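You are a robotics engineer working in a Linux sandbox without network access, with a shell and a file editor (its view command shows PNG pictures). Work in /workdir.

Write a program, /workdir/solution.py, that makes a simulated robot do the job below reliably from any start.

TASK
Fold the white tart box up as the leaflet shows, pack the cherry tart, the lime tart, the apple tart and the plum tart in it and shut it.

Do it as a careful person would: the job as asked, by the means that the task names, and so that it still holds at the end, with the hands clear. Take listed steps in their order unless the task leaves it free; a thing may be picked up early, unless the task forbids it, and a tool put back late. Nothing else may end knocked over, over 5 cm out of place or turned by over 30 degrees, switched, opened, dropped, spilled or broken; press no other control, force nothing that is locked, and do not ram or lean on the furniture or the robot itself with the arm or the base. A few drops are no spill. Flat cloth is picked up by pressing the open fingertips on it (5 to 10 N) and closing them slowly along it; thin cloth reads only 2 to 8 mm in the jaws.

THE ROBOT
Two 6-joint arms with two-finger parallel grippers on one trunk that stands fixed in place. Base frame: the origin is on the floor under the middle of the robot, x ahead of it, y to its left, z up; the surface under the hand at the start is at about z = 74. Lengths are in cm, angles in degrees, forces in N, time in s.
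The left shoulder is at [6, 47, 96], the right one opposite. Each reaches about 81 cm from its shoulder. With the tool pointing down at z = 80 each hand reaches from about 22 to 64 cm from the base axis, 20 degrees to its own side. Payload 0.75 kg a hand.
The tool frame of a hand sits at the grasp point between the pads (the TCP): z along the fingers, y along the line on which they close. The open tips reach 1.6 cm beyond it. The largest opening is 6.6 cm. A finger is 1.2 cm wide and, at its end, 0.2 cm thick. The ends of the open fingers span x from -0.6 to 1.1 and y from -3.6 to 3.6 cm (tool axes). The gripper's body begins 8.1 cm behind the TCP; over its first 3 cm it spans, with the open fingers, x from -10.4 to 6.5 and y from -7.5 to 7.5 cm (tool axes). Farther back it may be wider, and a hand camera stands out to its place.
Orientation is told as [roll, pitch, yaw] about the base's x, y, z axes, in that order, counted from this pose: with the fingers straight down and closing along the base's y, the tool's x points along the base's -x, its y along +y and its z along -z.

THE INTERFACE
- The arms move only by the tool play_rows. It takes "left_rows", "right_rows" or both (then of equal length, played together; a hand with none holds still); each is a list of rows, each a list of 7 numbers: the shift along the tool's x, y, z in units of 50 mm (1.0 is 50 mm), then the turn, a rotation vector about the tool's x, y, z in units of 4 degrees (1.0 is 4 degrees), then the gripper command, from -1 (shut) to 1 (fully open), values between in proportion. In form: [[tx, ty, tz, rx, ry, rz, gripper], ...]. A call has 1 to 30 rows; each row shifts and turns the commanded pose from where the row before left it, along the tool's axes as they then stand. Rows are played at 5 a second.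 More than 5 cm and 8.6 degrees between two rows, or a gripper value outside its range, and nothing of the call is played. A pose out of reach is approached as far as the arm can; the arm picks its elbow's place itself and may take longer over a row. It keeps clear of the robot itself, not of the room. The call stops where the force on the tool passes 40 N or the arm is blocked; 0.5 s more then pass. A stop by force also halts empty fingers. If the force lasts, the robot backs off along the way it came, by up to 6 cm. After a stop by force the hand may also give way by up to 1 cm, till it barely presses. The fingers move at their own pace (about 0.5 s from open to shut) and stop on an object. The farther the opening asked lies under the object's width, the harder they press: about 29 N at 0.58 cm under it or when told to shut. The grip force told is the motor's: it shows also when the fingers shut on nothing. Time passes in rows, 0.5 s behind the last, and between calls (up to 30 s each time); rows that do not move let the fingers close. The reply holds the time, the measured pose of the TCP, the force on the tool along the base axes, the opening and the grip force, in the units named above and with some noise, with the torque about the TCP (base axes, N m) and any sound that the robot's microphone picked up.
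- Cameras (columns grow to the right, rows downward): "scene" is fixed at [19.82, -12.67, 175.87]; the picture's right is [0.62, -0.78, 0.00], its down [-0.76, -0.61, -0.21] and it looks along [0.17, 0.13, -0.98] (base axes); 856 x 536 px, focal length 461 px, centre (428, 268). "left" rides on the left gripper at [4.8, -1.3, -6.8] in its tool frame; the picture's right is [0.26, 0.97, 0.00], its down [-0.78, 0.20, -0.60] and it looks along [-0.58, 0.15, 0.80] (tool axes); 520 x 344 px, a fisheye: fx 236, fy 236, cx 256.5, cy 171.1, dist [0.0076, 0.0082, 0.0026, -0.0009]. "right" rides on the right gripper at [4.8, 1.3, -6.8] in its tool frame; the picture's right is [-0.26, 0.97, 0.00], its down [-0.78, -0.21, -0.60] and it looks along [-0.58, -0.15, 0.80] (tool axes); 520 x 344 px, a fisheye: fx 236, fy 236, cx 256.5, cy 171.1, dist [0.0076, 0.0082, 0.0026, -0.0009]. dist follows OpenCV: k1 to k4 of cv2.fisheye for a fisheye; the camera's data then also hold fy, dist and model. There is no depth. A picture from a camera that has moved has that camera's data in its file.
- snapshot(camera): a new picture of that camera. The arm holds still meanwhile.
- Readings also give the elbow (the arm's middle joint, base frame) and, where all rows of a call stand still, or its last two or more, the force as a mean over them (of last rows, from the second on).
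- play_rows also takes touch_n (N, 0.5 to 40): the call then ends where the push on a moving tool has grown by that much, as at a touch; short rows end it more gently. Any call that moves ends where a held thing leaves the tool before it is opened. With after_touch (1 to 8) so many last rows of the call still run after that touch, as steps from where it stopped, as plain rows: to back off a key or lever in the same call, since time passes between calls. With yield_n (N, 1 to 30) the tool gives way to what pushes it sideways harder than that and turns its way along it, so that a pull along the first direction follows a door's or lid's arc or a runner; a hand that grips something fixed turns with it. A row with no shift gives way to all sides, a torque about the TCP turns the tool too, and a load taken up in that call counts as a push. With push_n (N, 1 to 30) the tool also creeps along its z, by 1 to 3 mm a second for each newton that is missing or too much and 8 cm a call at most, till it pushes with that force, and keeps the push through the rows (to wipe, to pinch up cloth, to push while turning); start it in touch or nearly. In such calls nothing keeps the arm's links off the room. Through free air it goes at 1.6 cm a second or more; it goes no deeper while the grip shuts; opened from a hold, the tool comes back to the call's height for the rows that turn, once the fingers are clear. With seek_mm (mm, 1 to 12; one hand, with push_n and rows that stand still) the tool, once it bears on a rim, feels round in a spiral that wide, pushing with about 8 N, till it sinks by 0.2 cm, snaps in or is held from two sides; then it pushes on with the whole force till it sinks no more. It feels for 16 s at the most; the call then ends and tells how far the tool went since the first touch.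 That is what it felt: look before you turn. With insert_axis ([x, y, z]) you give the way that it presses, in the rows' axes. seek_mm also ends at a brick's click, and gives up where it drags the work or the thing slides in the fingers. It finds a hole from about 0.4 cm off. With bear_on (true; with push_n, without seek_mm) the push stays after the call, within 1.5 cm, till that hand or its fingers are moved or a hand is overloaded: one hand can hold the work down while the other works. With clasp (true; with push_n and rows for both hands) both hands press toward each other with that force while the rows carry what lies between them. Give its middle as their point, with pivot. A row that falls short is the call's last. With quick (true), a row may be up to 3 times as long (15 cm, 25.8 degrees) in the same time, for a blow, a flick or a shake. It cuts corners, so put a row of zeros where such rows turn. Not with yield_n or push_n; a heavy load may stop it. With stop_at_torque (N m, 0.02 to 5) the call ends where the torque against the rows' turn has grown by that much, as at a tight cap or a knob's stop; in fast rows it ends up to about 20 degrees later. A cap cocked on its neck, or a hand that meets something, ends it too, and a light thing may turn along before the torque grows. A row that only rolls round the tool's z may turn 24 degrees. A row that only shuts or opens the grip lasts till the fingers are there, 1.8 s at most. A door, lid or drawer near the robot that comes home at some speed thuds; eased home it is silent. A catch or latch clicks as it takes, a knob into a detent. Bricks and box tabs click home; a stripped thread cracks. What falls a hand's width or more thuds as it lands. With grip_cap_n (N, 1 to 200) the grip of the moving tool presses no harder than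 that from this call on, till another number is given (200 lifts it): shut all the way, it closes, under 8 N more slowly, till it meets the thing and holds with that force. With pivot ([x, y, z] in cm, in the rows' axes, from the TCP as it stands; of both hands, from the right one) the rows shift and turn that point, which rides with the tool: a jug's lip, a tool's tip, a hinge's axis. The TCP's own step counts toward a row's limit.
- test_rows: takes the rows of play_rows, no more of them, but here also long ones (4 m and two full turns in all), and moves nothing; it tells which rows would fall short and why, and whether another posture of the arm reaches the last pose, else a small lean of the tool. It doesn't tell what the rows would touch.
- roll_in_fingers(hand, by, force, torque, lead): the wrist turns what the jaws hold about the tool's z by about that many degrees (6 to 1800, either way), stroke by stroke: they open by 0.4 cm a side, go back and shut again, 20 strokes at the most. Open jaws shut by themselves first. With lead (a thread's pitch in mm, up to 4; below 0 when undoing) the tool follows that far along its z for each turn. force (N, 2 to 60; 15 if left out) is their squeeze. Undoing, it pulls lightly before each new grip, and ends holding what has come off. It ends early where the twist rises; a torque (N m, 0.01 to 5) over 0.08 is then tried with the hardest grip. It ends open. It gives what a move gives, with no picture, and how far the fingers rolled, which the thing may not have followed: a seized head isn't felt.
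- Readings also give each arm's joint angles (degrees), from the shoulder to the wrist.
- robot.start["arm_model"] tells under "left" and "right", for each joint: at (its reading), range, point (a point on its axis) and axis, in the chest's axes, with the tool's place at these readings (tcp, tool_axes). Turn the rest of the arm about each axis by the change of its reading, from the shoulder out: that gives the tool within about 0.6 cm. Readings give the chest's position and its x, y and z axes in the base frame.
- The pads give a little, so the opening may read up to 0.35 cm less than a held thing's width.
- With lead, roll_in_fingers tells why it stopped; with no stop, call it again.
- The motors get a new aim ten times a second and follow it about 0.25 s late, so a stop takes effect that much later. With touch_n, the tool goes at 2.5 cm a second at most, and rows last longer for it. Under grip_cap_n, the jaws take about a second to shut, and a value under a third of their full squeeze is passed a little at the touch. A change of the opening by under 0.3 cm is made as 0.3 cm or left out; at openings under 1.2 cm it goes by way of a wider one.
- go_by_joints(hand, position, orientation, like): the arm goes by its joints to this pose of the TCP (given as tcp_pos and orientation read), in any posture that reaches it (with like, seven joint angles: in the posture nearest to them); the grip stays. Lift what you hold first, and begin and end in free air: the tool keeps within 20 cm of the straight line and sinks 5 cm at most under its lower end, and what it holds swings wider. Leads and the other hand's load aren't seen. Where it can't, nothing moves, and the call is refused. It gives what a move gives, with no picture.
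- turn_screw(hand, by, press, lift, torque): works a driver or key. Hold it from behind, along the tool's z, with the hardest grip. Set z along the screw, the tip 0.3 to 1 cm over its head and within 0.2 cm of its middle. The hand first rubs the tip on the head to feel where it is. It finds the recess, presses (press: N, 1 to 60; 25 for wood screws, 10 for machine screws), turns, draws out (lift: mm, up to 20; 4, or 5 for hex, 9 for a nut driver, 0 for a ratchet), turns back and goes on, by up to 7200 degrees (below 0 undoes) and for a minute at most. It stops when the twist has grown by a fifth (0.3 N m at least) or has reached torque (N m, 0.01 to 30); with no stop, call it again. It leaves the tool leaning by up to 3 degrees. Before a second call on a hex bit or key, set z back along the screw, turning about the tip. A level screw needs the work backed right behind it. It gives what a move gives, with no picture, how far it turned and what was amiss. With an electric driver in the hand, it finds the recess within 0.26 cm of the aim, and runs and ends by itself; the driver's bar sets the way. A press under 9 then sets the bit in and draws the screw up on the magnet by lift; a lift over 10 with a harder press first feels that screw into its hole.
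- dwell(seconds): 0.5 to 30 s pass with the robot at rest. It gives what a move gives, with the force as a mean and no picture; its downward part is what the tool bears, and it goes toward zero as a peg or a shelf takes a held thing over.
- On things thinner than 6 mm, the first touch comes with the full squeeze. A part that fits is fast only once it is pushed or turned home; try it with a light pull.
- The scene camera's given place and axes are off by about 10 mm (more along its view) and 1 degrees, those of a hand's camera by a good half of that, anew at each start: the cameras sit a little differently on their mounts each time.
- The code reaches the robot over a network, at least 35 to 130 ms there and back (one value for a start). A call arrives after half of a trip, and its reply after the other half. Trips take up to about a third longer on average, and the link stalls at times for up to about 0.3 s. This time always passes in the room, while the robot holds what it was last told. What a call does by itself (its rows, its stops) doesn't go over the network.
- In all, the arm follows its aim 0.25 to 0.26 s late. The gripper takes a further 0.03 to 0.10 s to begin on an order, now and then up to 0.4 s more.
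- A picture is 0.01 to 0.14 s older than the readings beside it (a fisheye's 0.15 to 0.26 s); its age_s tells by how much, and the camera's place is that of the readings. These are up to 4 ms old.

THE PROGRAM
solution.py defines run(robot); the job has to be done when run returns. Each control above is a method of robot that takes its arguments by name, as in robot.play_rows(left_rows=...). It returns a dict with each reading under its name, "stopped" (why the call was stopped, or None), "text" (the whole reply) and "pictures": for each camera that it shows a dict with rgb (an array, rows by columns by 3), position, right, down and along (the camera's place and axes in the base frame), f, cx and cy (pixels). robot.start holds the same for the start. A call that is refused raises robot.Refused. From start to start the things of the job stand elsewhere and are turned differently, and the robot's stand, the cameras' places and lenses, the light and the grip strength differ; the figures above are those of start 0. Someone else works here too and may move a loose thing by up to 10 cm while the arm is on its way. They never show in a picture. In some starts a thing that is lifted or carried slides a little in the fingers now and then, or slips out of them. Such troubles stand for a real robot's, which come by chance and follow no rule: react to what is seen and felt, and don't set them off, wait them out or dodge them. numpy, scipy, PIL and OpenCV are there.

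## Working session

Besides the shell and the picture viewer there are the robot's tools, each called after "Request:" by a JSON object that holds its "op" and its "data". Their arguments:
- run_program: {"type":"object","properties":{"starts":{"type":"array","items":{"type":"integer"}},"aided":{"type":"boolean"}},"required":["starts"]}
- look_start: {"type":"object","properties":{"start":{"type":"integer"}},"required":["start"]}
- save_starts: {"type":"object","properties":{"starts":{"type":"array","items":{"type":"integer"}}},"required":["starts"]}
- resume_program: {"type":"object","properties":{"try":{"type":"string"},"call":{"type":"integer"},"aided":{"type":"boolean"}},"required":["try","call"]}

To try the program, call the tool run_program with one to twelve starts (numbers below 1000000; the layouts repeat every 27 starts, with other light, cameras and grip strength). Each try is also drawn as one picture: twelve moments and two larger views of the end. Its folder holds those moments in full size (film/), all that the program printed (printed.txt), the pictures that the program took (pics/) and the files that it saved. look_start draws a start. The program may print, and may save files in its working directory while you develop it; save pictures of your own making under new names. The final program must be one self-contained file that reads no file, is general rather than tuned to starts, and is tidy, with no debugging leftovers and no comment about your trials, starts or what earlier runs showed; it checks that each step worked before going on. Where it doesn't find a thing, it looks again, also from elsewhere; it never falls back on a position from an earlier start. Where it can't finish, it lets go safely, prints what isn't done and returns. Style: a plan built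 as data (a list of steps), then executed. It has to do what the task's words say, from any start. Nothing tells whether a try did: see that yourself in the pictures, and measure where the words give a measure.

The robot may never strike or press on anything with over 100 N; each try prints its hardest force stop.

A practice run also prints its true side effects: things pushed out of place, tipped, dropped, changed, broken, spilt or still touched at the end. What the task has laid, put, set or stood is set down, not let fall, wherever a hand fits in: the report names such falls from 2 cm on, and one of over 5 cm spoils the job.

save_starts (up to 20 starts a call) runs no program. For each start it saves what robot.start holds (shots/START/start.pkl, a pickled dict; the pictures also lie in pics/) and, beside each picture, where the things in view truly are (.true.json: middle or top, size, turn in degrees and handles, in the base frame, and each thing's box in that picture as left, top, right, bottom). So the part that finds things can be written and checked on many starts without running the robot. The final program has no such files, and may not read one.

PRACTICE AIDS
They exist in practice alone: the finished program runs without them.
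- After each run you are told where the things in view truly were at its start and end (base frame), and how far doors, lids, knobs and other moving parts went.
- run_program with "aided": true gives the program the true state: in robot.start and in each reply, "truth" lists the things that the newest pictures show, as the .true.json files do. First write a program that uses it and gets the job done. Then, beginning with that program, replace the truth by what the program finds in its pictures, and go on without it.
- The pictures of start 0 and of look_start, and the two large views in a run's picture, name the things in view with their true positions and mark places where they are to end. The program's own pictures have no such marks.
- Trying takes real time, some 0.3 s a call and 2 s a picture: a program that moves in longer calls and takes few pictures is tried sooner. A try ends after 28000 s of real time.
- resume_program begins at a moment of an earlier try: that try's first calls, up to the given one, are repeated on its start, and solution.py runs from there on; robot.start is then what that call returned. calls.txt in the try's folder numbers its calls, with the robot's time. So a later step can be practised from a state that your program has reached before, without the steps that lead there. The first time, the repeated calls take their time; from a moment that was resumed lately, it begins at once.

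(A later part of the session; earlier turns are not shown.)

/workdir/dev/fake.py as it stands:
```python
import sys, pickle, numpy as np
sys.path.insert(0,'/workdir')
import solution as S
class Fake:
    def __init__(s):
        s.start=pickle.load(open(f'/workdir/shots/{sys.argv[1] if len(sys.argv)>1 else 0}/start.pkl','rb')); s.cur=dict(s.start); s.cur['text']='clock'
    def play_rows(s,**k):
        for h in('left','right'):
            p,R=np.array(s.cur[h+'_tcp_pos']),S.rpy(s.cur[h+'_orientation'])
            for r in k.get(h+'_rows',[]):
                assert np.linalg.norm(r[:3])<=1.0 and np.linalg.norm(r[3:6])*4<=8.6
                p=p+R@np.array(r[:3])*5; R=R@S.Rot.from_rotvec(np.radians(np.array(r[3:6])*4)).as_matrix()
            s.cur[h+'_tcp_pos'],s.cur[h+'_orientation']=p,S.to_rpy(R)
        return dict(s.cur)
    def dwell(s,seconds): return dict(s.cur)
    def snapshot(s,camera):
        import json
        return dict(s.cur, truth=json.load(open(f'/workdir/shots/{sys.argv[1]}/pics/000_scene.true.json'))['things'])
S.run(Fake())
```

```bash
cd /workdir/src && cat g_pack.py z_dev.py mk.sh rs.sh st.py lg.py sn.py sk.py
```

```text
from f_roll import *  # dev


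# ---------------------------------------------------------------- the tarts

SLOTS = [(u, v) for u in (3.35, -3.35) for v in (3.1, -3.4)]
GRIP_AT = 0.6    # the fingertips' height over the table as they take a tart
GENTLE = 4.0    # N
HELD, LOOSE = 4.5, 5.8    # the openings that hold a tart and that let it go
KEEP_OFF = 5.0    # from a tart's middle to the blank
LOW, HIGH = 2.4, 6.8    # how far a tart is lifted to pass over another, and over a wall


def scout(job):
    """Look over the table for the tarts, for its near edge and for whatever else stands on it."""
    votes = {name: 0 for name in TARTS if name not in job.packed}
    free = TABLETOP.under([job.box])
    bare = np.zeros_like(free)
    for count, (x, y, camera) in enumerate(((36, 27, -20), (48, 22, 25), (33, 16, -70), (46, 30, -45), (30, 22, 40))):
        job.travel(**{side: Pose([x, y * sign, TABLE + 19], facing(camera * sign), width=WIDE)
                      for side, sign in SIGN.items()})
        for view in map(job.view, ('scene', *SIGN)):
            looks = TABLETOP.looks(view, FILLING)
            for name in votes:
                votes[name] += ramp(TABLETOP.likeness(looks, name), 0.5, 0.9)
            if view.fisheye:
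                bare |= TABLETOP.mean(TABLETOP.looks(view, 0)['table'], 0, 0.8) > 0.6
        missing = [name for name in votes if votes[name].max() < 1.5]
        if count >= 2 and not missing:
            break
    else:
        raise Failed(f'the {missing[0]} tart is not to be seen')
    for name in votes:
        job.tarts[name] = TABLETOP.best(cv2.GaussianBlur(votes[name], (0, 0), 2))
        free |= TABLETOP.off(job.tarts[name]) < TART_RADIUS + 1.5
    free = TABLETOP.mean(free | bare, 0, 1.5) > 0.5
    job.elbow_room = TABLETOP.distance_to(~free)
    if job.edge is None:
        ahead = np.abs(TABLETOP.places[0, :, 1]) < 30
        job.edge = np.percentile(TABLETOP.places[bare[:, ahead].argmax(axis=0), 0, 0], 30)
        log('   EDGE', job.edge)  # log
    log('   TARTS', job.tarts, {name: round(float(v.max()), 1) for name, v in votes.items()})  # log
    cv2.imwrite(f'room{job.robot.n}.png', np.uint8(np.clip(job.elbow_room * 30, 0, 255))[::-1, ::-1])  # log


class Grasp:
    """A hand round a tart, with its fingers leaning the way that its camera looks."""

    def __init__(self, side, look, lean):
        self.side, self.look, self.lean, self.R = side, look, lean, facing(look, look, lean)

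    def at(self, place, lift=0.0, width=WIDE, back=0.0, rows=1):
        rim = TART_HEIGHT - 0.5
        tip = 0.35, 0, TIP_Z - (rim - GRIP_AT) / cos(self.lean) + TIP_HALF * sin(self.lean)
        return Pose(np.r_[place, TABLE + rim + lift] - back * self.R[:, 2], self.R, tip, width, rows=rows)

    def merit(self, job, name, place):
        """How well the hand fits round the tart at this place: below zero it does not."""
        pose = self.at(place)
        least = min(0.9, *(ease(self.side, pose.p + lift * Z, pose.R) - 0.5 for lift in (0, HIGH)))
        if least < -1:
            return least
        middles, radii = map(np.concatenate, zip(*(hand_spheres(pose.p, pose.R, width) for width in (HELD, LOOSE))))
        least = min(least, (job.box.distance(middles, standing(job.box)) - radii).min() + 0.5,
                    (job.box.distance(middles, ('back ear+', 'back ear-')) - radii).min() - 0.4 if standing(job.box) else 1)
        for other in other_tarts(job, name):
            apart = np.maximum(np.linalg.norm(middles[:, :2] - other, axis=1) - TART_RADIUS, middles[:, 2] - TABLE - TART_HEIGHT)
            least = min(least, (apart - radii).min() + 0.1)
        low = ramp(middles[:, 2] - radii - TABLE, 13, 3) * radii
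        crowded = (np.maximum(radii + 1 - TABLETOP.at(job.elbow_room, middles), 0) * low).sum()
        twist = np.abs(joints_for(self.side, pose.p, pose.R)) @ [0, 0, 0, 2, 0, 1]
        return least - max(least, 0) * np.tanh(crowded / 56 + twist / 600)


def other_tarts(job, name):
    return ([place for other, place in job.tarts.items() if other != name]
            + [job.box.point(*slot)[:2] for slot in job.packed.values()])


def best_grasp(job, name, side, lean, place):
    """The merit of the best grasp at this place, and that grasp."""
    toward = place - SHOULDER[side][:2]
    ahead = job.box.yaw + 15 * round((np.degrees(np.arctan2(toward[1], toward[0])) - job.box.yaw) / 15)
    grasps = [Grasp(side, ahead + turn, lean) for turn in range(-90, 91, 15)]
    return max(((grasp.merit(job, name, place), grasp) for grasp in grasps), key=lambda option: option[0])


class Move:
    """The best way for one hand to take a tart and to set it down at one of that hand's goals."""

    def __init__(self, job, name, goals):
        self.name, self.start, highest = name, job.tarts[name], -np.inf
        for side in SIGN:
            for lean in range(0, 41, 5):
                taking, grasp = best_grasp(job, name, side, lean, self.start)
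                for goal in goals[side] if taking > highest else ():
                    setting, ending = best_grasp(job, name, side, lean, goal)
                    rank = (min(taking, setting) + (taking + setting) / 4 - lean / 80
                            - np.linalg.norm(goal - SHOULDER[side][:2]) / 25 + 2)
                    if rank > highest:
                        highest, self.merit = rank, setting if taking > 0 else taking
                        self.grasp, self.ending, self.goal = grasp, ending, goal


def approach(job, name, choose, *arguments):
    """Bring a hand over a tart, and see that it is still there. choose: gives the move from what is known."""
    for _ in range(6):
        move = choose(job, name, *arguments)
        side = move.grasp.side
        job.park(OTHER[side])
        job.travel(**{side: move.grasp.at(move.start, back=7)})
        seen = locate_tart(job.view(side), name, move.start)
        log('   TART', name, side, 'lean', move.grasp.lean, 'looks', round(move.grasp.look), round(move.ending.look), 'merit', round(move.merit, 2), move.start, seen, '->', move.goal)  # log
        if seen is None:
            scout(job)
            continue
        job.tarts[name] = seen
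        if np.linalg.norm(seen - move.start) < 1.2:
            move.start = seen
            return move
    raise Failed(f'the {name} tart is not where it was seen')


def in_box(job, place):
    return np.abs(job.box.local(np.r_[place, TABLE])[:2]).max() < 6


def holds_tart(arm):
    return 3.8 < arm.opening < 5.7


def take(job, move):
    """Close the hand lightly on a tart."""
    grasp, side = move.grasp, move.grasp.side
    job.arms.settle(side, grasp.at(move.start, back=2.2), step=2)
    seen = locate_tart(job.view(side), move.name, move.start, least=0.45)
    if seen is None or np.linalg.norm(seen - move.start) > 0.7:
        raise Stopped(f'the {move.name} tart is not under the hand')
    job.arms.go({side: [grasp.at(move.start)]}, step=0.8, rest=1)
    job.arms.go({side: [grasp.at(move.start, width=0, rows=8)]}, grip_cap_n=GENTLE)
    if not holds_tart(job.arms[side]):
        raise Stopped(f'the {move.name} tart is not in the jaws')


def bring(job, move):
    """Carry the tart over its goal, as low as can be. A goal in the box follows the box as it is then seen."""
    grasp, start, ending, goal, side = move.grasp, move.start, move.ending, move.goal, move.grasp.side
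    line = np.linspace(start, goal, 25)
    walled = job.box.distance(np.c_[line, np.full(25, TABLE + 3)], standing(job.box)) < 7
    rise = line[max(walled.argmax() - 1, 0)] if walled.any() else goal
    top, turned = HIGH if walled.any() else LOW, grasp if walled[0] else ending
    job.arms.go({side: [grasp.at(start, LOW, 0, rows=3), turned.at(rise, LOW, 0), turned.at(rise, top, 0),
                        ending.at(goal, top, 0)]}, step=2, turn=6, rest=2, folding=False)
    if in_box(job, goal):
        slot = job.box.local(np.r_[goal, TABLE])
        job.look([job.view(hand) for hand in SIGN])
        move.goal = job.box.point(*slot)[:2]
        merit, move.ending = best_grasp(job, move.name, side, grasp.lean, move.goal)
        log('   ENDING', round(merit, 2), round(move.ending.look), move.goal)  # log
        if merit < -0.1:
            raise Stopped('the box has been moved out of reach')
        job.arms.go({side: [move.ending.at(move.goal, top, 0)]}, step=2, turn=6, folding=False)


def set_down(job, move):
    """Lower the tart till it stands, and draw the fingers off it."""
    ending, goal, side = move.ending, move.goal, move.ending.side
    lift = CARD * (int(in_box(job, goal)) - int(in_box(job, move.start)))
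    job.arms.settle(side, ending.at(goal, LOW, 0), step=1.2, folding=False)
    job.arms.go({side: [ending.at(goal, lift - 0.1, 0)]}, step=0.6, rest=1, folding=False)
    job.arms.go({side: [ending.at(goal, lift, LOOSE, rows=4)]})
    job.arms.go({side: [ending.at(goal, 0, LOOSE, 2.2), ending.at(goal, 3, LOOSE, 4), ending.at(goal, 3, WIDE, 6)]},
                step=1.5, rest=2, grip_cap_n=200)


def carry(job, move):
    """Move a tart and see that it is at its goal; where the way is barred, put it back."""
    name, arm = move.name, job.arms[move.grasp.side]
    take(job, move)
    try:
        try:
            bring(job, move)
        except Stopped:
            if not holds_tart(arm):
                raise
            move.ending, move.goal = move.grasp, move.start
            job.arms.go({arm.side: [raised(Pose(*arm.want, (0, 0, 0), 0), TABLE + HIGH + 2), move.ending.at(move.goal, HIGH, 0)]},
                        step=2, turn=6, folding=False)
        set_down(job, move)
    finally:
        p, R = arm.true_pose()
        job.tarts[name] = move.goal if arm.width > 0 else p[:2]
    view = job.view(arm.side)
    seen = locate_on_card(view, move.goal) if in_box(job, move.goal) else locate_tart(view, name, move.goal)
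    log('   SET', name, move.goal, seen)  # log
    if seen is None or np.linalg.norm(seen - move.goal) > 1.5:
        raise Stopped(f'the {name} tart is not where it was set down')
    job.tarts[name] = seen


def lane(job):
    """How far each place on the table is from the box, on its way from bench to bench."""
    stops = [job.box] if standing(job.box) else [job.box, job.bench(3.5, whole=True), job.bench(3.5)]
    stops = [start.toward(end, share) for start, end in zip(stops, stops[1:] + [job.bench()])
             for share in np.linspace(0, 1.07, 9)]
    return TABLETOP.distance_to(TABLETOP.under(stops))


def aside(job, name):
    """The move of a tart to a free place out of the box's way and in easy reach."""
    reach = TABLETOP.off(SHOULDER['left' if job.tarts[name][1] > 0 else 'right'])
    room = np.min([job.elbow_room - 4, lane(job) - KEEP_OFF, (61 - reach) / 2, (reach - 30) / 2,
                   41 - np.abs(TABLETOP.places[..., 1])]
                  + [TABLETOP.off(place) - 8 for place in other_tarts(job, name)], axis=0)
    goal = TABLETOP.best(np.minimum(room, 1.2) - TABLETOP.off(job.tarts[name]) / 40)
    log('   ASIDE', name, goal, round(float(TABLETOP.at(room.astype(np.float32), goal)[0]), 1))  # log
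    return Move(job, name, dict.fromkeys(SIGN, [goal]))


def into_box(job, name, least):
    """The move of a tart to a free corner of the box; for one that is too far off for that, to a nearer place."""
    free = {}
    for slot in np.array(SLOTS):
        away = [slot - taken for taken in job.packed.values()]
        if all(np.linalg.norm(way) > 3 for way in away):
            clear = slot + sum(unit(way) * max(6.3 - np.linalg.norm(way), 0) for way in away)
            free[tuple(slot)] = job.box.point(*clear)[:2]
    move = Move(job, name, {job.hand(end): [goal for (_, v), goal in free.items() if v * end > 0] or list(free.values())
                            for end in (1, -1)})
    return move if move.merit > least else aside(job, name)


def make_room(job):
    """Set aside the tarts that the blank or the fingers round it would meet."""
    for name in TARTS:
        if TABLETOP.at(lane(job), job.tarts[name])[0] < KEEP_OFF - 0.3:
            carry(job, approach(job, name, aside))


def pack(job, name):
    """Put a tart in the box."""
    for least in (0.22, 0.15, 0.05, 0):
        drag_box(job, job.bench(), slack=2)
        carry(job, approach(job, name, into_box, least))
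        if in_box(job, job.tarts[name]):
            job.packed[name] = job.box.local(np.r_[job.tarts.pop(name), TABLE])[:2]
            return
    raise Failed(f'no way was found to set the {name} tart in the box')


# ================================================================ dev harness
import os, pickle, builtins, time, json
np.set_printoptions(precision=2, suppress=True, linewidth=220)
DRY = os.getcwd().startswith('/workdir/src')
def log(*a):
    if DRY: builtins.print(*a)
    else:
        with open('log.txt', 'a') as f: builtins.print(*a, file=f)
def start_no():
    try: return int(os.getcwd().split('start')[-1])
    except Exception: return int(os.environ.get('START', 0))
NAMES = {'front':'front wall','rim':'wall top','inner':'inner wall','back':'back wall','lid':'lid','flap':'lid flap',
 'side+':'left side','side-':'right side','wing+':'left lid wing','wing-':'right lid wing',
 'front ear+':'left front ear','front ear-':'right front ear','back ear+':'left back ear','back ear-':'right back ear'}
class Spy:
    """logs every call"""
    def __init__(s, robot, n=0):
        s.r = robot; s.start = robot.start; s.n = n; s.Refused = getattr(robot, 'Refused', Exception); s.last = s.moved = robot.start; s.truth = {}; s.frame = None
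        s.note(robot.start)
    def note(s, r):
        s.seen = {t['name']: t for t in r.get('truth') or []}; s.truth.update(s.seen)
    def play_rows(s, **k):
        r = s.r.play_rows(**k); s.n += 1; s.last = s.moved = r
        extra = [l for l in r['text'].split('\n') if not l.startswith(('clock', 'left_', 'right_', 'chest', 'left joints', 'right joints', 'stops so'))]
        if extra: log('   !!', extra)
        return r
    def snapshot(s, camera):
        r = s.r.snapshot(camera=camera); s.n += 1; s.note(r)
        if s.seen:
            b = s.seen.get('white tart box')
            log(f'   [{s.n}] {camera} TRUTH', b and (b['centre'], b['yaw'] % 360 - 180, b['tilt']),
                {k: s.seen['white tart box ' + v]['now'] for k, v in NAMES.items() if abs(s.seen.get('white tart box ' + v, {'now': 0})['now']) > .9})
        if not DRY:
            with open('snaps.pkl', 'ab') as f: pickle.dump((s.n, camera, {k: v for k, v in (s.moved | r).items() if k not in ('text', 'arm_model')}), f)
        return r
    def __getattr__(s, name):
        def call(**k):
            r = getattr(s.r, name)(**k); s.n += 1; s.last = r; return r
        return call
def cheat(job):
    T = job.robot.truth
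    job.box = job.box.but({k: T['white tart box ' + v]['now'] for k, v in NAMES.items() if 'white tart box ' + v in T})
_go = Arms.go
def spy_go(self, poses, step=3.5, turn=7.0, rest=0, **options):
    spy = self.robot
    ways = {h: self[h].route(poses[h], step, turn) if h in poses else [(*self[h].want, self[h].width, 0, 0)] for h in SHOULDER}
    n = max(map(len, ways.values()))
    g = min((hand_gap(*(w[min(i, len(w) - 1)][:3] for w in ways.values())), i) for i in range(n))
    if g[0] < 2.3: log('   !!GAP', spy.n + 1, np.round(g, 1))
    for h in poses:
        e = min((ease(h, *w[:2]), i) for i, w in enumerate(ways[h]))
        if e[0] < 0: log('   !!EASE', spy.n + 1, h, np.round(e, 1), joints_for(h, *ways[h][e[1]][:2]))
        f = min((lambda P, r: (P[42:, 2] - r[42:]).min() - 74)(*hand_spheres(*w[:3])) for w in ways[h])
        if f < .5: log('   !!FLOOR', spy.n + 1, h, round(f, 1))
    ok = None
    try: _go(self, poses, step, turn, rest, **options)
    except Stopped as e: ok = e
    box = spy.frame() if spy.frame else Box(0, 0, 0); B, c = box.R, box.point(0, 0)
    for h in poses:
        a = self[h]; tip = poses[h][-1].tip; p, R = a.true_pose(); w = poses[h][-1]
        f = lambda p, R: B.T @ (p + R @ tip - c)
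        log(f"[{spy.n}] t={spy.last['clock']:.0f} {h[0]} want {f(w.p, w.R)} off {f(p, R) - f(w.p, w.R)} r {(B.T @ np.degrees(logm(R @ w.R.T))).round(1)} F {(B.T @ a.force).round(0)} T {(B.T @ a.torque)} w {a.opening} gf {spy.last[h + '_finger_force']}")
    if ok: raise ok
Arms.go = spy_go
class Pick(pickle.Pickler):
    def persistent_id(self, obj): return obj.__name__ if isinstance(obj, type) and obj.__module__ == __name__ else None
class Unpick(pickle.Unpickler):
    def persistent_load(self, name): return globals()[name]
def dev_run(robot, plan, resume=None, stop=None):
    """resume=(folder, step): go on from the state saved before that step"""
    first = 0
    if resume:
        first = resume[1]; n, job = Unpick(open(f'/workdir/runs/{resume[0]}/state{first}.pkl', 'rb')).load()
        spy = Spy(robot, n); job.robot = job.arms.robot = spy; job.arms.__dict__.setdefault('clicks', 0)
        for a in job.arms.arm.values(): a.__dict__.setdefault('trim', np.zeros(3)); a.__dict__.setdefault('told', a.want); a.__dict__.setdefault('adrift', False)
        for k, v in dict(tarts={}, packed=[], elbow_room=None, edge=24).items(): job.__dict__.setdefault(k, v)
        if isinstance(job.packed, list): job.packed = {n: job.box.local(np.r_[job.tarts.pop(n), 74])[:2] for n in job.packed}
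    else:
        spy = Spy(robot); job = Job(spy)
    spy.frame = lambda: job.box or Box(0, 0, 0)
    def save(k):
        job.robot = job.arms.robot = None
        with open('/tmp/state.pkl' if DRY else f'state{k}.pkl', 'wb') as f: Pick(f).dump((spy.n, job))
        job.robot = job.arms.robot = spy
    for k, (step, *args) in list(enumerate(plan))[first:stop]:
        save(k); log(f'STEP {k} after call {spy.n} t={spy.last["clock"]:.0f}', step.__name__, args)
        try: attempt(job, step, *args)
        except Failed as e: log('FAILED', e); builtins.print('FAILED', e); return
    save(k + 1); log(f'STEP {k + 1} after call {spy.n} t={spy.last["clock"]:.0f}')
def park(job, end): job.park(job.hand(end))
def peek(job): cheat(job); job.survey(); job.view('scene')
def wait(job): job.robot.dwell(seconds=10); job.view('scene')
#!/bin/bash
# mk.sh EXP START : library + harness + experiment -> solution.py, then a dry run
cd /workdir/src; cat [a-y]_*.py z_dev.py $1 | grep -v '# dev$' > ../solution.py; [ -n "$2" ] && python3 fake.py $2 | grep -e '!!' -e Error; date
#!/bin/bash
# rs.sh FOLDER STEP [EXP] : build a solution that resumes there
cd /workdir/src; sed "s/^RESUME = None/RESUME = ('$1', $2)/" ${3:-x3.py} > /tmp/x.py; ./mk.sh /tmp/x.py; grep "^STEP $2 " ../runs/$1/log.txt
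# st.py RUNPREFIX : one line per step
import sys,re,glob
for d in sorted(glob.glob(f'/workdir/runs/{sys.argv[1]}*')):
    print('==',d.split('/')[-1]); T={}; name=None; out=''; box=''
    for l in open(d+'/log.txt'):
        if l.startswith('STEP'):
            if out: print(out[:330])
            w=l.split(); name=w[7].strip("[',") if len(w)>7 else None; out=f"{w[1]}@{w[4]} {' '.join(w[6:8]).strip(',')}:".replace("['",'').replace("'",'').replace('crease_panel ','').replace('[]','')
        elif 'TRUTH' in l:
            t=l.split('TRUTH')[1]; i=t.index('{'); T=T|{name:0}|eval(t[i:]) if name and eval(t[i:]) else T; b=eval(t[:i]); box=b or box
        elif 'SEE' in l:
            d=eval(l[l.index('{'):l.index('}')+1]); sh=float(l.split()[-1])
            if name in T or name in d: out+=f" {T.get(name,0):.0f}"+(f"(see {d.get(name,0):.0f})" if abs(d.get(name,0)-T.get(name,0))>4 else '')
            else: out+=' .'
            if sh<.55: out+=f'[share {sh}]'
        elif 'stroke' in l: w=l.split(); out+=f" <{w[2]},{w[3]}>"
        elif 'RETRY' in l or 'FAILED' in l or 'left the tool' in l: out+=' !'+l.strip()[:60] if 'left the tool' not in l else ' ~'
        elif 'heard' in l: out+=' *'+re.search(r'heard[^\'"]*',l)[0][6:46]
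        elif 'ASIDE' in l: out+=' '+' '.join(l.split()[1:])
        elif 'SET' in l: out+=' set'
    print(out[:330])
# lg.py RUN from to [moves] : short log
import sys,re,glob
L=open(sorted(glob.glob(f'/workdir/runs/{sys.argv[1]}*'))[-1]+'/log.txt').read().split('\n'); a,b=int(sys.argv[2]),int(sys.argv[3]); mv=len(sys.argv)>4
step=-1; last=None; T={}
for l in L:
    if l.startswith('STEP'): step=int(l.split()[1])
    if not a<=step<=b: continue
    if l.startswith('[') and not mv: continue
    if 'TRUTH' in l:
        h,t=l.split('TRUTH'); i=t.index('{'); d={k:v for k,v in eval(t[i:]).items() if abs(v)>2 or abs(T.get(k,0))>2}; ch={k:v for k,v in d.items() if abs(v-T.get(k,0))>0.9}; T.update(ch)
        if not ch and t[:i]==last: continue
        last=t[:i]; l=h+t[:i]+str(ch)
    if 'SEE' in l:
        i,j=l.index('{'),l.index('}')+1; d=eval(l[i:j]); l=l[:i]+str({k:d.get(k,0) for k in set(d)|set(T) if abs(d.get(k,0)-T.get(k,0))>3})+l[j:]
    l=re.sub(r' T \[.*?\]','',l); l=re.sub(r' +',' ',l).replace('want ','').replace("'",'').replace('[ ','[').replace(' ]',']').replace('. ',' ').replace('.]',']')
    print(l[:170])
# sn.py RUN cols width n n n ... : montage of the snapshots with these call numbers
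import sys
from util import *
runs=sys.argv[1].split(','); ims=[]; lab=[]
for run in runs:
    S={n:(c,r) for n,c,r in snaps(run)}
    for n in map(int,sys.argv[4:]):
        if n in S: c,r=S[n]; ims.append(r['pictures'][c]['rgb']); lab.append(f'{run[-2:]}:{n} {c}')
montage(ims,int(sys.argv[2]),int(sys.argv[3]),labels=lab)
# sk.py RUN panel maxAngle : table of strokes
import sys,re,glob,numpy as np
def arr(s): return np.array([float(x) for x in s.split()])
for d in sorted(glob.glob(f'/workdir/runs/{sys.argv[1]}*')):
    L=open(d+'/log.txt').read().split('\n'); name=None; T={}; box=None; see=None
    for i,l in enumerate(L):
        if l.startswith('STEP'):
            w=l.split(); name=w[7].strip("[',") if len(w)>7 else None
            tn=name.translate(str.maketrans('+-','-+')) if name and d.endswith(('start15','start42','start69','start96')) else name
        elif 'TRUTH' in l:
            t=l.split('TRUTH')[1]; k=t.index('{'); T=eval(t[k:]); box=eval(t[:k]) or box
        elif 'SEE' in l: see=arr(l[l.index('[')+1:l.index(']')]); a0=eval(l[l.index('{'):l.index('}')+1]).get(name,0)
        elif 'stroke' in l and name and re.match(sys.argv[2],name) and float(sys.argv[4] if len(sys.argv)>4 else -9)<=a0<float(sys.argv[3]):
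            mv=[];tr=[]
            for m in L[i+1:]:
                if m.startswith('['):
                    g=re.findall(r'\[([^\]]*)\]',m); mv.append((arr(g[2]),arr(g[3]),arr(g[4]),float(m.split(' w ')[1].split()[0])))
                elif 'TRUTH' in m:
                    t=m.split('TRUTH')[1]; k=t.index('{'); tr.append((eval(t[:k]),eval(t[k:]).get(tn,0)))
                elif 'SEE' in m: a1=eval(m[m.index('{'):m.index('}')+1]).get(name,0); break
            b1=tr[0][0] or box
            f=lambda v:' '.join('%5.1f'%x for x in v); f2=lambda v:' '.join('%5.2f'%x for x in v)
            print(d[-7:].replace('start','').rjust(4),name,'|'.join(l.split()[1:5]).ljust(14),'%3d>%3d>%3d'%(a0,tr[0][1],a1),'err',f(see[:2]-box[0][:2]),'mv',f(np.r_[np.array(b1[0][:2])-box[0][:2],(b1[1]-box[1]+90)%180-90]),'| off',f2(mv[0][0]),'Fz %2d'%mv[0][2][2],'w %.2f'%mv[0][3],'| off',f2(mv[1][0]),'Fz %2d'%mv[1][2][2],'w %.2f'%mv[1][3])
```

```bash
cd /workdir && ls start0/pics runs | tail -40; cat src/util.py src/fake.py; python3 src/st.py 060
```

```text
045_start16
045_start19
046_start16
046_start9
047_start19
048_start19
049_start19
050_start19
051_start19
052_start19
053_start19
054_start19
055_start19
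056_start19
057_start0
057_start15
057_start16
057_start21
058_start0
058_start15
058_start16
058_start19
058_start21
059_start16
060_start0
060_start11
060_start15
060_start16
060_start21
060_start24
060_start5
060_start7

start0/pics:
000_left.json
000_left.png
000_right.json
000_right.png
000_scene.json
000_scene.png
import json, pickle, glob, os, time
import numpy as np
from PIL import Image
np.set_printoptions(precision=2, suppress=True, linewidth=200)
NAMES = {'front':'front wall','rim':'wall top','inner':'inner wall','back':'back wall','lid':'lid','flap':'lid flap',
 'side+':'left side','side-':'right side','wing+':'left lid wing','wing-':'right lid wing',
 'front ear+':'left front ear','front ear-':'right front ear','back ear+':'left back ear','back ear-':'right back ear'}
def shot_truth(i):
    T={}
    for c in ['scene','left','right']:
        for t in json.load(open(f'/workdir/shots/{i}/pics/000_{c}.true.json'))['things']: T[t['name']]=t
    return T
def shot(i): return pickle.load(open(f'/workdir/shots/{i}/start.pkl','rb'))
def load_pic(path):
    p=json.load(open(path+'.json')); p['rgb']=np.array(Image.open(path+'.png').convert('RGB')); return p
def montage(ims, cols, w, out='/tmp/m.png', labels=None):
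    from PIL import ImageDraw
    ims=[Image.fromarray(i) if isinstance(i,np.ndarray) else i for i in ims]
    ims=[i.resize((w,int(i.height*w/i.width)),Image.LANCZOS) for i in ims]
    h=max(i.height for i in ims); M=Image.new('RGB',(cols*w,-(-len(ims)//cols)*h))
    for k,i in enumerate(ims):
        if labels: ImageDraw.Draw(i).text((3,3),str(labels[k]),fill=(0,255,255))
        M.paste(i,((k%cols)*w,(k//cols)*h))
    M.save(out); print(M.size)
def overlay(view, box, scale=2):
    import cv2
    im=cv2.resize(view.rgb,None,fx=scale,fy=scale,interpolation=cv2.INTER_CUBIC).copy()
    P,px,n,o=view.outline(box)
    if len(P):
        off,cl=view.find_edges(px,n,4)
        for p,c,d in zip(px,cl,off): cv2.circle(im,tuple(int(v) for v in ((p+.5)*scale-.5).round()),1,(0,200,0) if c and abs(d-view.own[6])<1.2 else (255,0,0),-1)
    return im
def snaps(run):
    run=sorted(glob.glob(f'/workdir/runs/{run}*'))[-1]; out=[]
    with open(run+'/snaps.pkl','rb') as f:
        while True:
            try: out.append(pickle.load(f))
            except EOFError: return out
def true_flat(T):
    """x,y,yaw from the parts' centres of a flat blank"""
    c=np.array(T['white tart box']['centre'][:2]); A=[];B=[]
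    for n,uv in (('lid flap',(0,-30.7)),('lid',(0,-20.9)),('inner wall',(0,16.45)),('wall top',(0,13.6)),('front wall',(0,10.72)),('back wall',(0,-10.72)),('left side',(10.72,0)),('right side',(-10.72,0)),('',(0,0))):
        t=T.get(('white tart box '+n).strip())
        if t: A.append(uv); B.append(t['centre'][:2])
    A=np.array(A,float);B=np.array(B); a=A-A.mean(0); b=B-B.mean(0)
    th=np.arctan2((a[:,0]*b[:,1]-a[:,1]*b[:,0]).sum(),(a*b).sum()); R=np.array([[np.cos(th),-np.sin(th)],[np.sin(th),np.cos(th)]])
    return (*(B.mean(0)-R@A.mean(0)),np.degrees(th))
class _Un(pickle.Unpickler):
    def persistent_load(self, name): return self.G[name]
def load_state(run,k,G):
    u=_Un(open(sorted(glob.glob(f'/workdir/runs/{run}*'))[-1]+f'/state{k}.pkl','rb')); u.G=G; return u.load()[1]
def truth_folds(r,old=None):
    T={t['name']:t for t in r.get('truth') or []}
    return (old or {})|{k:T['white tart box '+v]['now'] for k,v in NAMES.items() if 'white tart box '+v in T}
class Replay:
    """a robot that serves recorded snapshots"""
    def __init__(s,job,S): s.job,s.S=job,list(S); job.robot=s
    def snapshot(s,camera):
        n,c,r=s.S.pop(0); assert c==camera,(n,c,camera)
        for a in s.job.arms.arm.values(): a.read(r)
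        return r
import sys, os, pickle, json, numpy as np
N=int(sys.argv[1]) if len(sys.argv)>1 else 0; os.environ['START']=str(N)
sys.path.insert(0,'/workdir')
import runpy, types
S=types.SimpleNamespace(**runpy.run_path('/workdir/solution.py'))
from scipy.spatial.transform import Rotation as Rot
from util import *
class Fake:
    Refused=RuntimeError
    def __init__(s):
        s.start=shot(N%27); s.start['truth']=list(shot_truth(N%27).values()); s.cur=dict(s.start); s.cur['text']='clock'; s.rows=0
    def play_rows(s,**k):
        for h in('left','right'):
            p,R=np.array(s.cur[h+'_tcp_pos']),Rot.from_euler('xyz',s.cur[h+'_orientation'],degrees=True).as_matrix()@S.TOOL_DOWN
            for r in k.get(h+'_rows',[]):
                assert np.linalg.norm(r[:3])<=1.0 and np.linalg.norm(r[3:6])*4<=8.6
                p=p+R@np.array(r[:3])*5; R=R@Rot.from_rotvec(np.radians(np.array(r[3:6])*4)).as_matrix(); s.cur[h+'_width']=round((r[6]+1)*3.3,2)
            s.cap=k.get('grip_cap_n',getattr(s,'cap',200))
            if s.cap==S.GENTLE: s.cur[h+'_width']=max(s.cur[h+'_width'],5.2)
            s.cur[h+'_tcp_pos'],s.cur[h+'_orientation']=p,Rot.from_matrix(R@S.TOOL_DOWN).as_euler('xyz',degrees=True)
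        s.cur['clock']+=.6+.2*max(len(k.get(h+'_rows',[])) for h in('left','right'))
        return dict(s.cur)
    def go_by_joints(s,hand,position,orientation,like):
        s.cur[hand+'_tcp_pos'],s.cur[hand+'_orientation']=position,orientation; s.cur['clock']+=2; return dict(s.cur)
    def dwell(s,seconds): return dict(s.cur)
    def snapshot(s,camera): return dict(s.cur)
FOLD={}
def look(job,cameras,scans=()):
    for folds in scans:
        if 'rim' in folds[0]: job.box=job.box.but(next(FOLD.setdefault('roll',iter([folds[0],dict(front=52,rim=31,inner=71)]+[folds[-1]]*9)))); continue
        if 'lid' in folds[0]: job.box=job.box.but(next(FOLD.setdefault('lid',iter([folds[0],dict(back=25),dict(back=55,lid=25)]+[folds[-1]]*9)))); continue
        for n in folds[0]:
            if 'ear' in n and len(scans)==3 and 'side' in str(scans[0][0]): continue
            job.box=job.box.but({n:next(FOLD.setdefault(n,iter([0]+([28] if n=='inner' else [28,52] if n=='flap' else [28,53] if 'ear' not in n else [])+[90 if n not in('inner','flap') else 52]*50)))})
    return 1
if not os.environ.get('REAL_LOOK'): S.Job.look=look
_travel=S.Job.travel
G=S.scout.__globals__; G['locate_tart']=lambda view,name,near,least=0: np.array(near); G['locate_on_card']=lambda view,near: np.array(near)
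_scout=G['scout']; _like=S.Ground.likeness
S.Ground.likeness=lambda g,looks,name: np.float32(g.off(np.array(shot_truth(N%27)[name+' tart']['centre']))<.5)
S.Job.view=lambda job,c: S.View(shot(N%27)['pictures'][c],S.Stand())
_fit=G['fit']
def fit(box,*a,**k): return S.Box(*true_flat(shot_truth(N%27))),1
S.Job.edge=property(lambda j: min(true_flat(shot_truth(N%27))[0]-17,32), lambda j,v: None); G['fit']=fit; G['search']=lambda box,*a: box
F=Fake(); S.run(F); print('!! sim time',F.cur['clock'])
== 060_start0
0@0 find_box :
1@14 scout :
2@26 make_room : lime [ 50.5 -33.5] 0.7 set
3@42 side-: . . . <0,44> ~ 18 <0,44> 32 <0,40> 70 <-18,44> ~ 85
4@99 inner: 0 0 <0,44> 14 <0,40> 24
5@127 side+: 0 0 <0,44> 0 <0,44> 4 <0,44> 10 0(see 10) 10 <0,44> 23 <0,44> 28 0(see 28) 28 <0,44> 38 <0,44> 72 <0,32> 80 0(see 79) 80 <0,32> 83
6@254 fold_ears [1]: 0 0 0
7@279 fold_ears [-1]: 0 0
8@300 roll_front : 0 ~ ~ * click, click 0
9@333 review : 0
10@336 pack cherry]: 0 set
11@354 pack lime]: 0 set
12@372 pack apple]: 0 set
13@407 pack plum]: 0 set
14@426 review : 0
15@429 flap: 0 <0,44> 24 <0,44> 44 <0,44> 48
16@462 wing+: 0 0 <0,44> 8 <0,44> 26 <0,44> 36 36 36 <0,44> 86
17@520 wing-: 0 <0,40> 25 <0,36> 42 <0,32> 81 <0,32> 91
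18@565 review : 0
19@568 shut_lid : 0 0 0 0 0 !RETRY stopped in row 5 (left hand): the force on the tool pa 0[share 0.03] 0[share 0.13] !RETRY the box is not to be seen as it should be 0[share 0.02] 0[share 0.11] !RETRY the box is not to be seen as it should be 0[share 0.03] 0[share 0.34] !RETRY the box is not to be seen as it should be !FAILED t
== 060_start11
0@0 find_box :
1@14 scout :
2@26 make_room : cherry [40. 29.25] 1.2 set lime [ 37.5 -37. ] 1.2 set
3@54 side-: . . <0,32> 13 <-18,44> 28 <-9,36> 35 <-18,40> 74 <-18,32> 81
4@113 inner: 0 0 <0,40> 12 <0,40> 23
5@141 side+: 0 0 <9,44> 7 <0,44> 22 <0,44> 34 0(see 34) 34 <9,44> ~ 73 <0,32> 80 <0,32> 83
6@223 fold_ears [1]: 0 0 0
7@248 fold_ears [-1]: 0 0
8@269 roll_front : 0 ~ 0 0 0 ~ * click, click !RETRY the front wall would not latch !FAILED the front wall would not latch
== 060_start15
0@0 find_box :
1@14 scout :
2@26 make_room : cherry [46.25 37. ] 1.2 set
3@39 side-: . . <0,32> 0(see 13) <18,44> 0(see 28) <9,36> 0(see 33) <18,40> 0(see 64) 0(see 64) 0(see 64) <18,40> ~ 0(see 79) <18,32> 0(see 81)
4@121 inner: 0 0 <0,40> 13 <0,40> 22
5@149 side+: 0 81(see 0) <0,44> 81(see 12) <0,44> 81(see 29) <0,44> 81(see 44) 0(see 44) 81(see 40) <0,44> ~ 81 <0,32> 81
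6@219 fold_ears [1]: 0 0 0
7@244 fold_ears [-1]: 0 0
8@265 roll_front : 0 ~ * click, click 0
9@309 review : 0
10@312 pack cherry]: 0 set
11@334 pack lime]: 0 set
12@353 pack apple]: apple [62.5 31.5] 1.2 set 0 set
13@385 pack plum]: 0 set
14@404 review : 0
15@407 flap: 0 <0,44> 26 <0,44> 51
16@431 wing+: 0 <0,44> 0 <0,44> 0(see 30) <0,44> 0(see 59) <0,44> 0(see 92)
17@474 wing-: 93(see 0) 93(see 0) <0,44> 93(see 0) <0,44> 92(see 3) <0,44> 92(see 28) <0,32> 92(see 35) <0,32> 92(see 66) <0,32> 92(see 86) 0(see 86) 92(see 86) <0,32> 92
18@563 review : 0
19@566 shut_lid : 0 0 0 0 0
20@622 wait :
21@624 :
== 060_start16
0@0 find_box :
1@14 scout :
2@26 make_room : cherry [42.25 29.25] 1.2 cherry [39. 29.25] 1.2 cherry [36.5 29. ] 1.2 set
3@43 side-: . . <0,32> 13 <-18,44> 29 <-18,40> 40 <-18,40> ~ 74 74 74 <-18,36> 82
4@114 inner: 0 0 <0,44> 16 <0,40> 28
5@142 side+: 0 0 <9,44> 15 <9,44> 31 <0,44> 75 0(see 74) 75 <0,32> 82
6@202 fold_ears [1]: 0 0 0
7@227 fold_ears [-1]: 0 0
8@248 roll_front : 0 ~ ~ 0
9@309 review : 0
10@312 pack cherry]: 0 set
11@331 pack lime]: 0 set
12@350 pack apple]: 0 set
13@370 pack plum]: 0 set
14@388 review : 0
15@391 flap: 0 <0,44> 24 <0,44> 45 <0,44> 48
16@424 wing+: * click, click 0 0 <0,44> 12 <0,44> 36 <0,44> 83 <0,44> 94
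17@474 wing-: 0 0 <0,44> 28 <0,32> 39 <0,32> 80 <0,32> 91
18@524 review : 0
19@527 shut_lid : 0 0 0 0
20@574 wait :
21@576 :
== 060_start21
0@0 find_box :
1@14 scout :
2@26 make_room : lime [ 44.5 -37. ] 1.2 set
3@42 side-: . . . <0,32> 13 <-18,44> 30 <-9,36> 37 <-18,40> 70 <-18,32> 79 79 79 <-18,36> 83
4@126 inner: 0 0 <0,44> 17 <0,40> 27
5@154 side+: 0 0 <0,44> ~ 18 <0,44> 31 0(see 32) 31 <9,44> 74 <0,32> 81
6@215 fold_ears [1]: 0 0 0
7@240 fold_ears [-1]: 0 0
8@261 roll_front : 0 * click, click 0
9@296 review : 0
10@299 pack cherry]: 0 set
11@315 pack lime]: 0 set
12@335 pack apple]: 0 set
13@354 pack plum]: plum [ 62.5 -31.5] 1.2 set 0 set
14@391 review : 0
15@394 flap: 0 <0,44> 29 <0,44> 54
16@418 wing+: 0 <0,44> 4 <0,44> 32 <0,44> 86 <0,44> 94
17@463 wing-: 0 0 <0,44> 0 <0,44> 15 <0,32> 26 <0,32> 34 <0,32> 72 <0,32> 88
18@531 review : 0
19@534 shut_lid : 0 0 0 0[share 0.53] 0 0 0 0 !RETRY the lid would not stay shut !FAILED the lid would not stay shut
== 060_start24
0@0 find_box :
1@14 scout :
2@26 make_room : lime [ 38.75 -36.75] 1.0 set
3@39 side-: . . . <0,44> 20 <0,40> 32 <0,40> 66 66 66 <-9,44> 85
4@103 inner: 0 0 <0,44> 18 <0,40> 32
5@131 side+: 0 0 <0,44> 9 <0,44> ~ 24 0(see 24) 24 <0,44> 35 <0,44> 75 <0,32> 79 <0,32> 83
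6@212 fold_ears [1]: 0 0 0
7@237 fold_ears [-1]: 0 !RETRY a pose is out of reach 0 !RETRY a pose is out of reach 0 0 0 0
8@292 roll_front : 0 * click, click 0
9@323 review : 0
10@326 pack cherry]: 0 set
11@343 pack lime]: 0 set
12@361 pack apple]: 0 set
13@379 pack plum]: 0 set
14@397 review : 0
15@400 flap: 0 <0,44> 25 <0,44> 52
16@424 wing+: 0 <0,44> 7 <0,44> 24 <0,44> 37 <0,44> 88
17@467 wing-: 0 0 <0,40> 23 <0,36> 35 <0,32> 75 <0,32> 90
18@517 review : 0
19@520 shut_lid : 0 0 0 0 0
20@576 wait :
21@578 :
== 060_start5
0@0 find_box :
1@14 scout :
2@26 make_room : cherry [42.5 29. ] 1.2 set
3@41 side-: . . <0,32> . <0,32> 12 <-18,40> ~ 25 <-9,32> 28 28 28 <-18,44> 36 <-9,36> 65 <-18,36> 76 76 76 <-18,36> 83
4@150 inner: 0 0 <0,44> 15 <0,40> 21
5@178 side+: 0 0 <0,44> 0 <0,44> 3 <0,44> 8 <0,44> * thud 12(see 105)[share 0.01] 12(see 99)[share 0.03] !RETRY the box is not to be seen as it should be 12(see 8)[share 0.02] 12(see 8)[share 0.03] !RETRY the box is not to be seen as it should be 12(see 105)[share 0.01] 12(see 105)[share 0.04] !RETRY the box is not to be seen as
== 060_start7
0@0 find_box :
1@14 scout :
2@26 make_room : cherry [38. 29.] 1.2 set
3@40 side-: . . <0,32> 13 <-9,36> 23 <-18,40> 34 <-9,32> 62 <-18,32> 78 78 78 <-18,36> 83
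4@120 inner: 0 0 <0,40> 12 <0,40> 24
5@148 side+: 0 0 <0,44> 0 <0,44> 6 <0,44> 22 0(see 21) 22 <9,44> 32 <0,44> 72 0(see 72) 72 <0,32> 82
6@236 fold_ears [1]: 0 0 0
7@261 fold_ears [-1]: 0 0
8@282 roll_front : 0 * click, click 0
9@317 review : 0
10@320 pack cherry]: 0 set
11@339 pack lime]: 0 set
12@359 pack apple]: 0 set
13@379 pack plum]: plum [ 59.5 -31.25] 2.6 set 0 set
14@415 review : 0
15@418 flap: 0 <0,44> 25 <0,44> ~ 52
16@443 wing+: 0 0 <0,44> 1 <0,44> 2 <0,44> 12 <0,44> ~ 28 28 28 <0,44> 46 <0,44> 94
17@520 wing-: 0 0 <0,44> 26 <0,32> 34 <0,32> 69 <0,32> 87
18@570 review : 0
19@573 shut_lid : 0 0 0[share 0.53] 0 0 0
20@631 wait :
21@633 :
```

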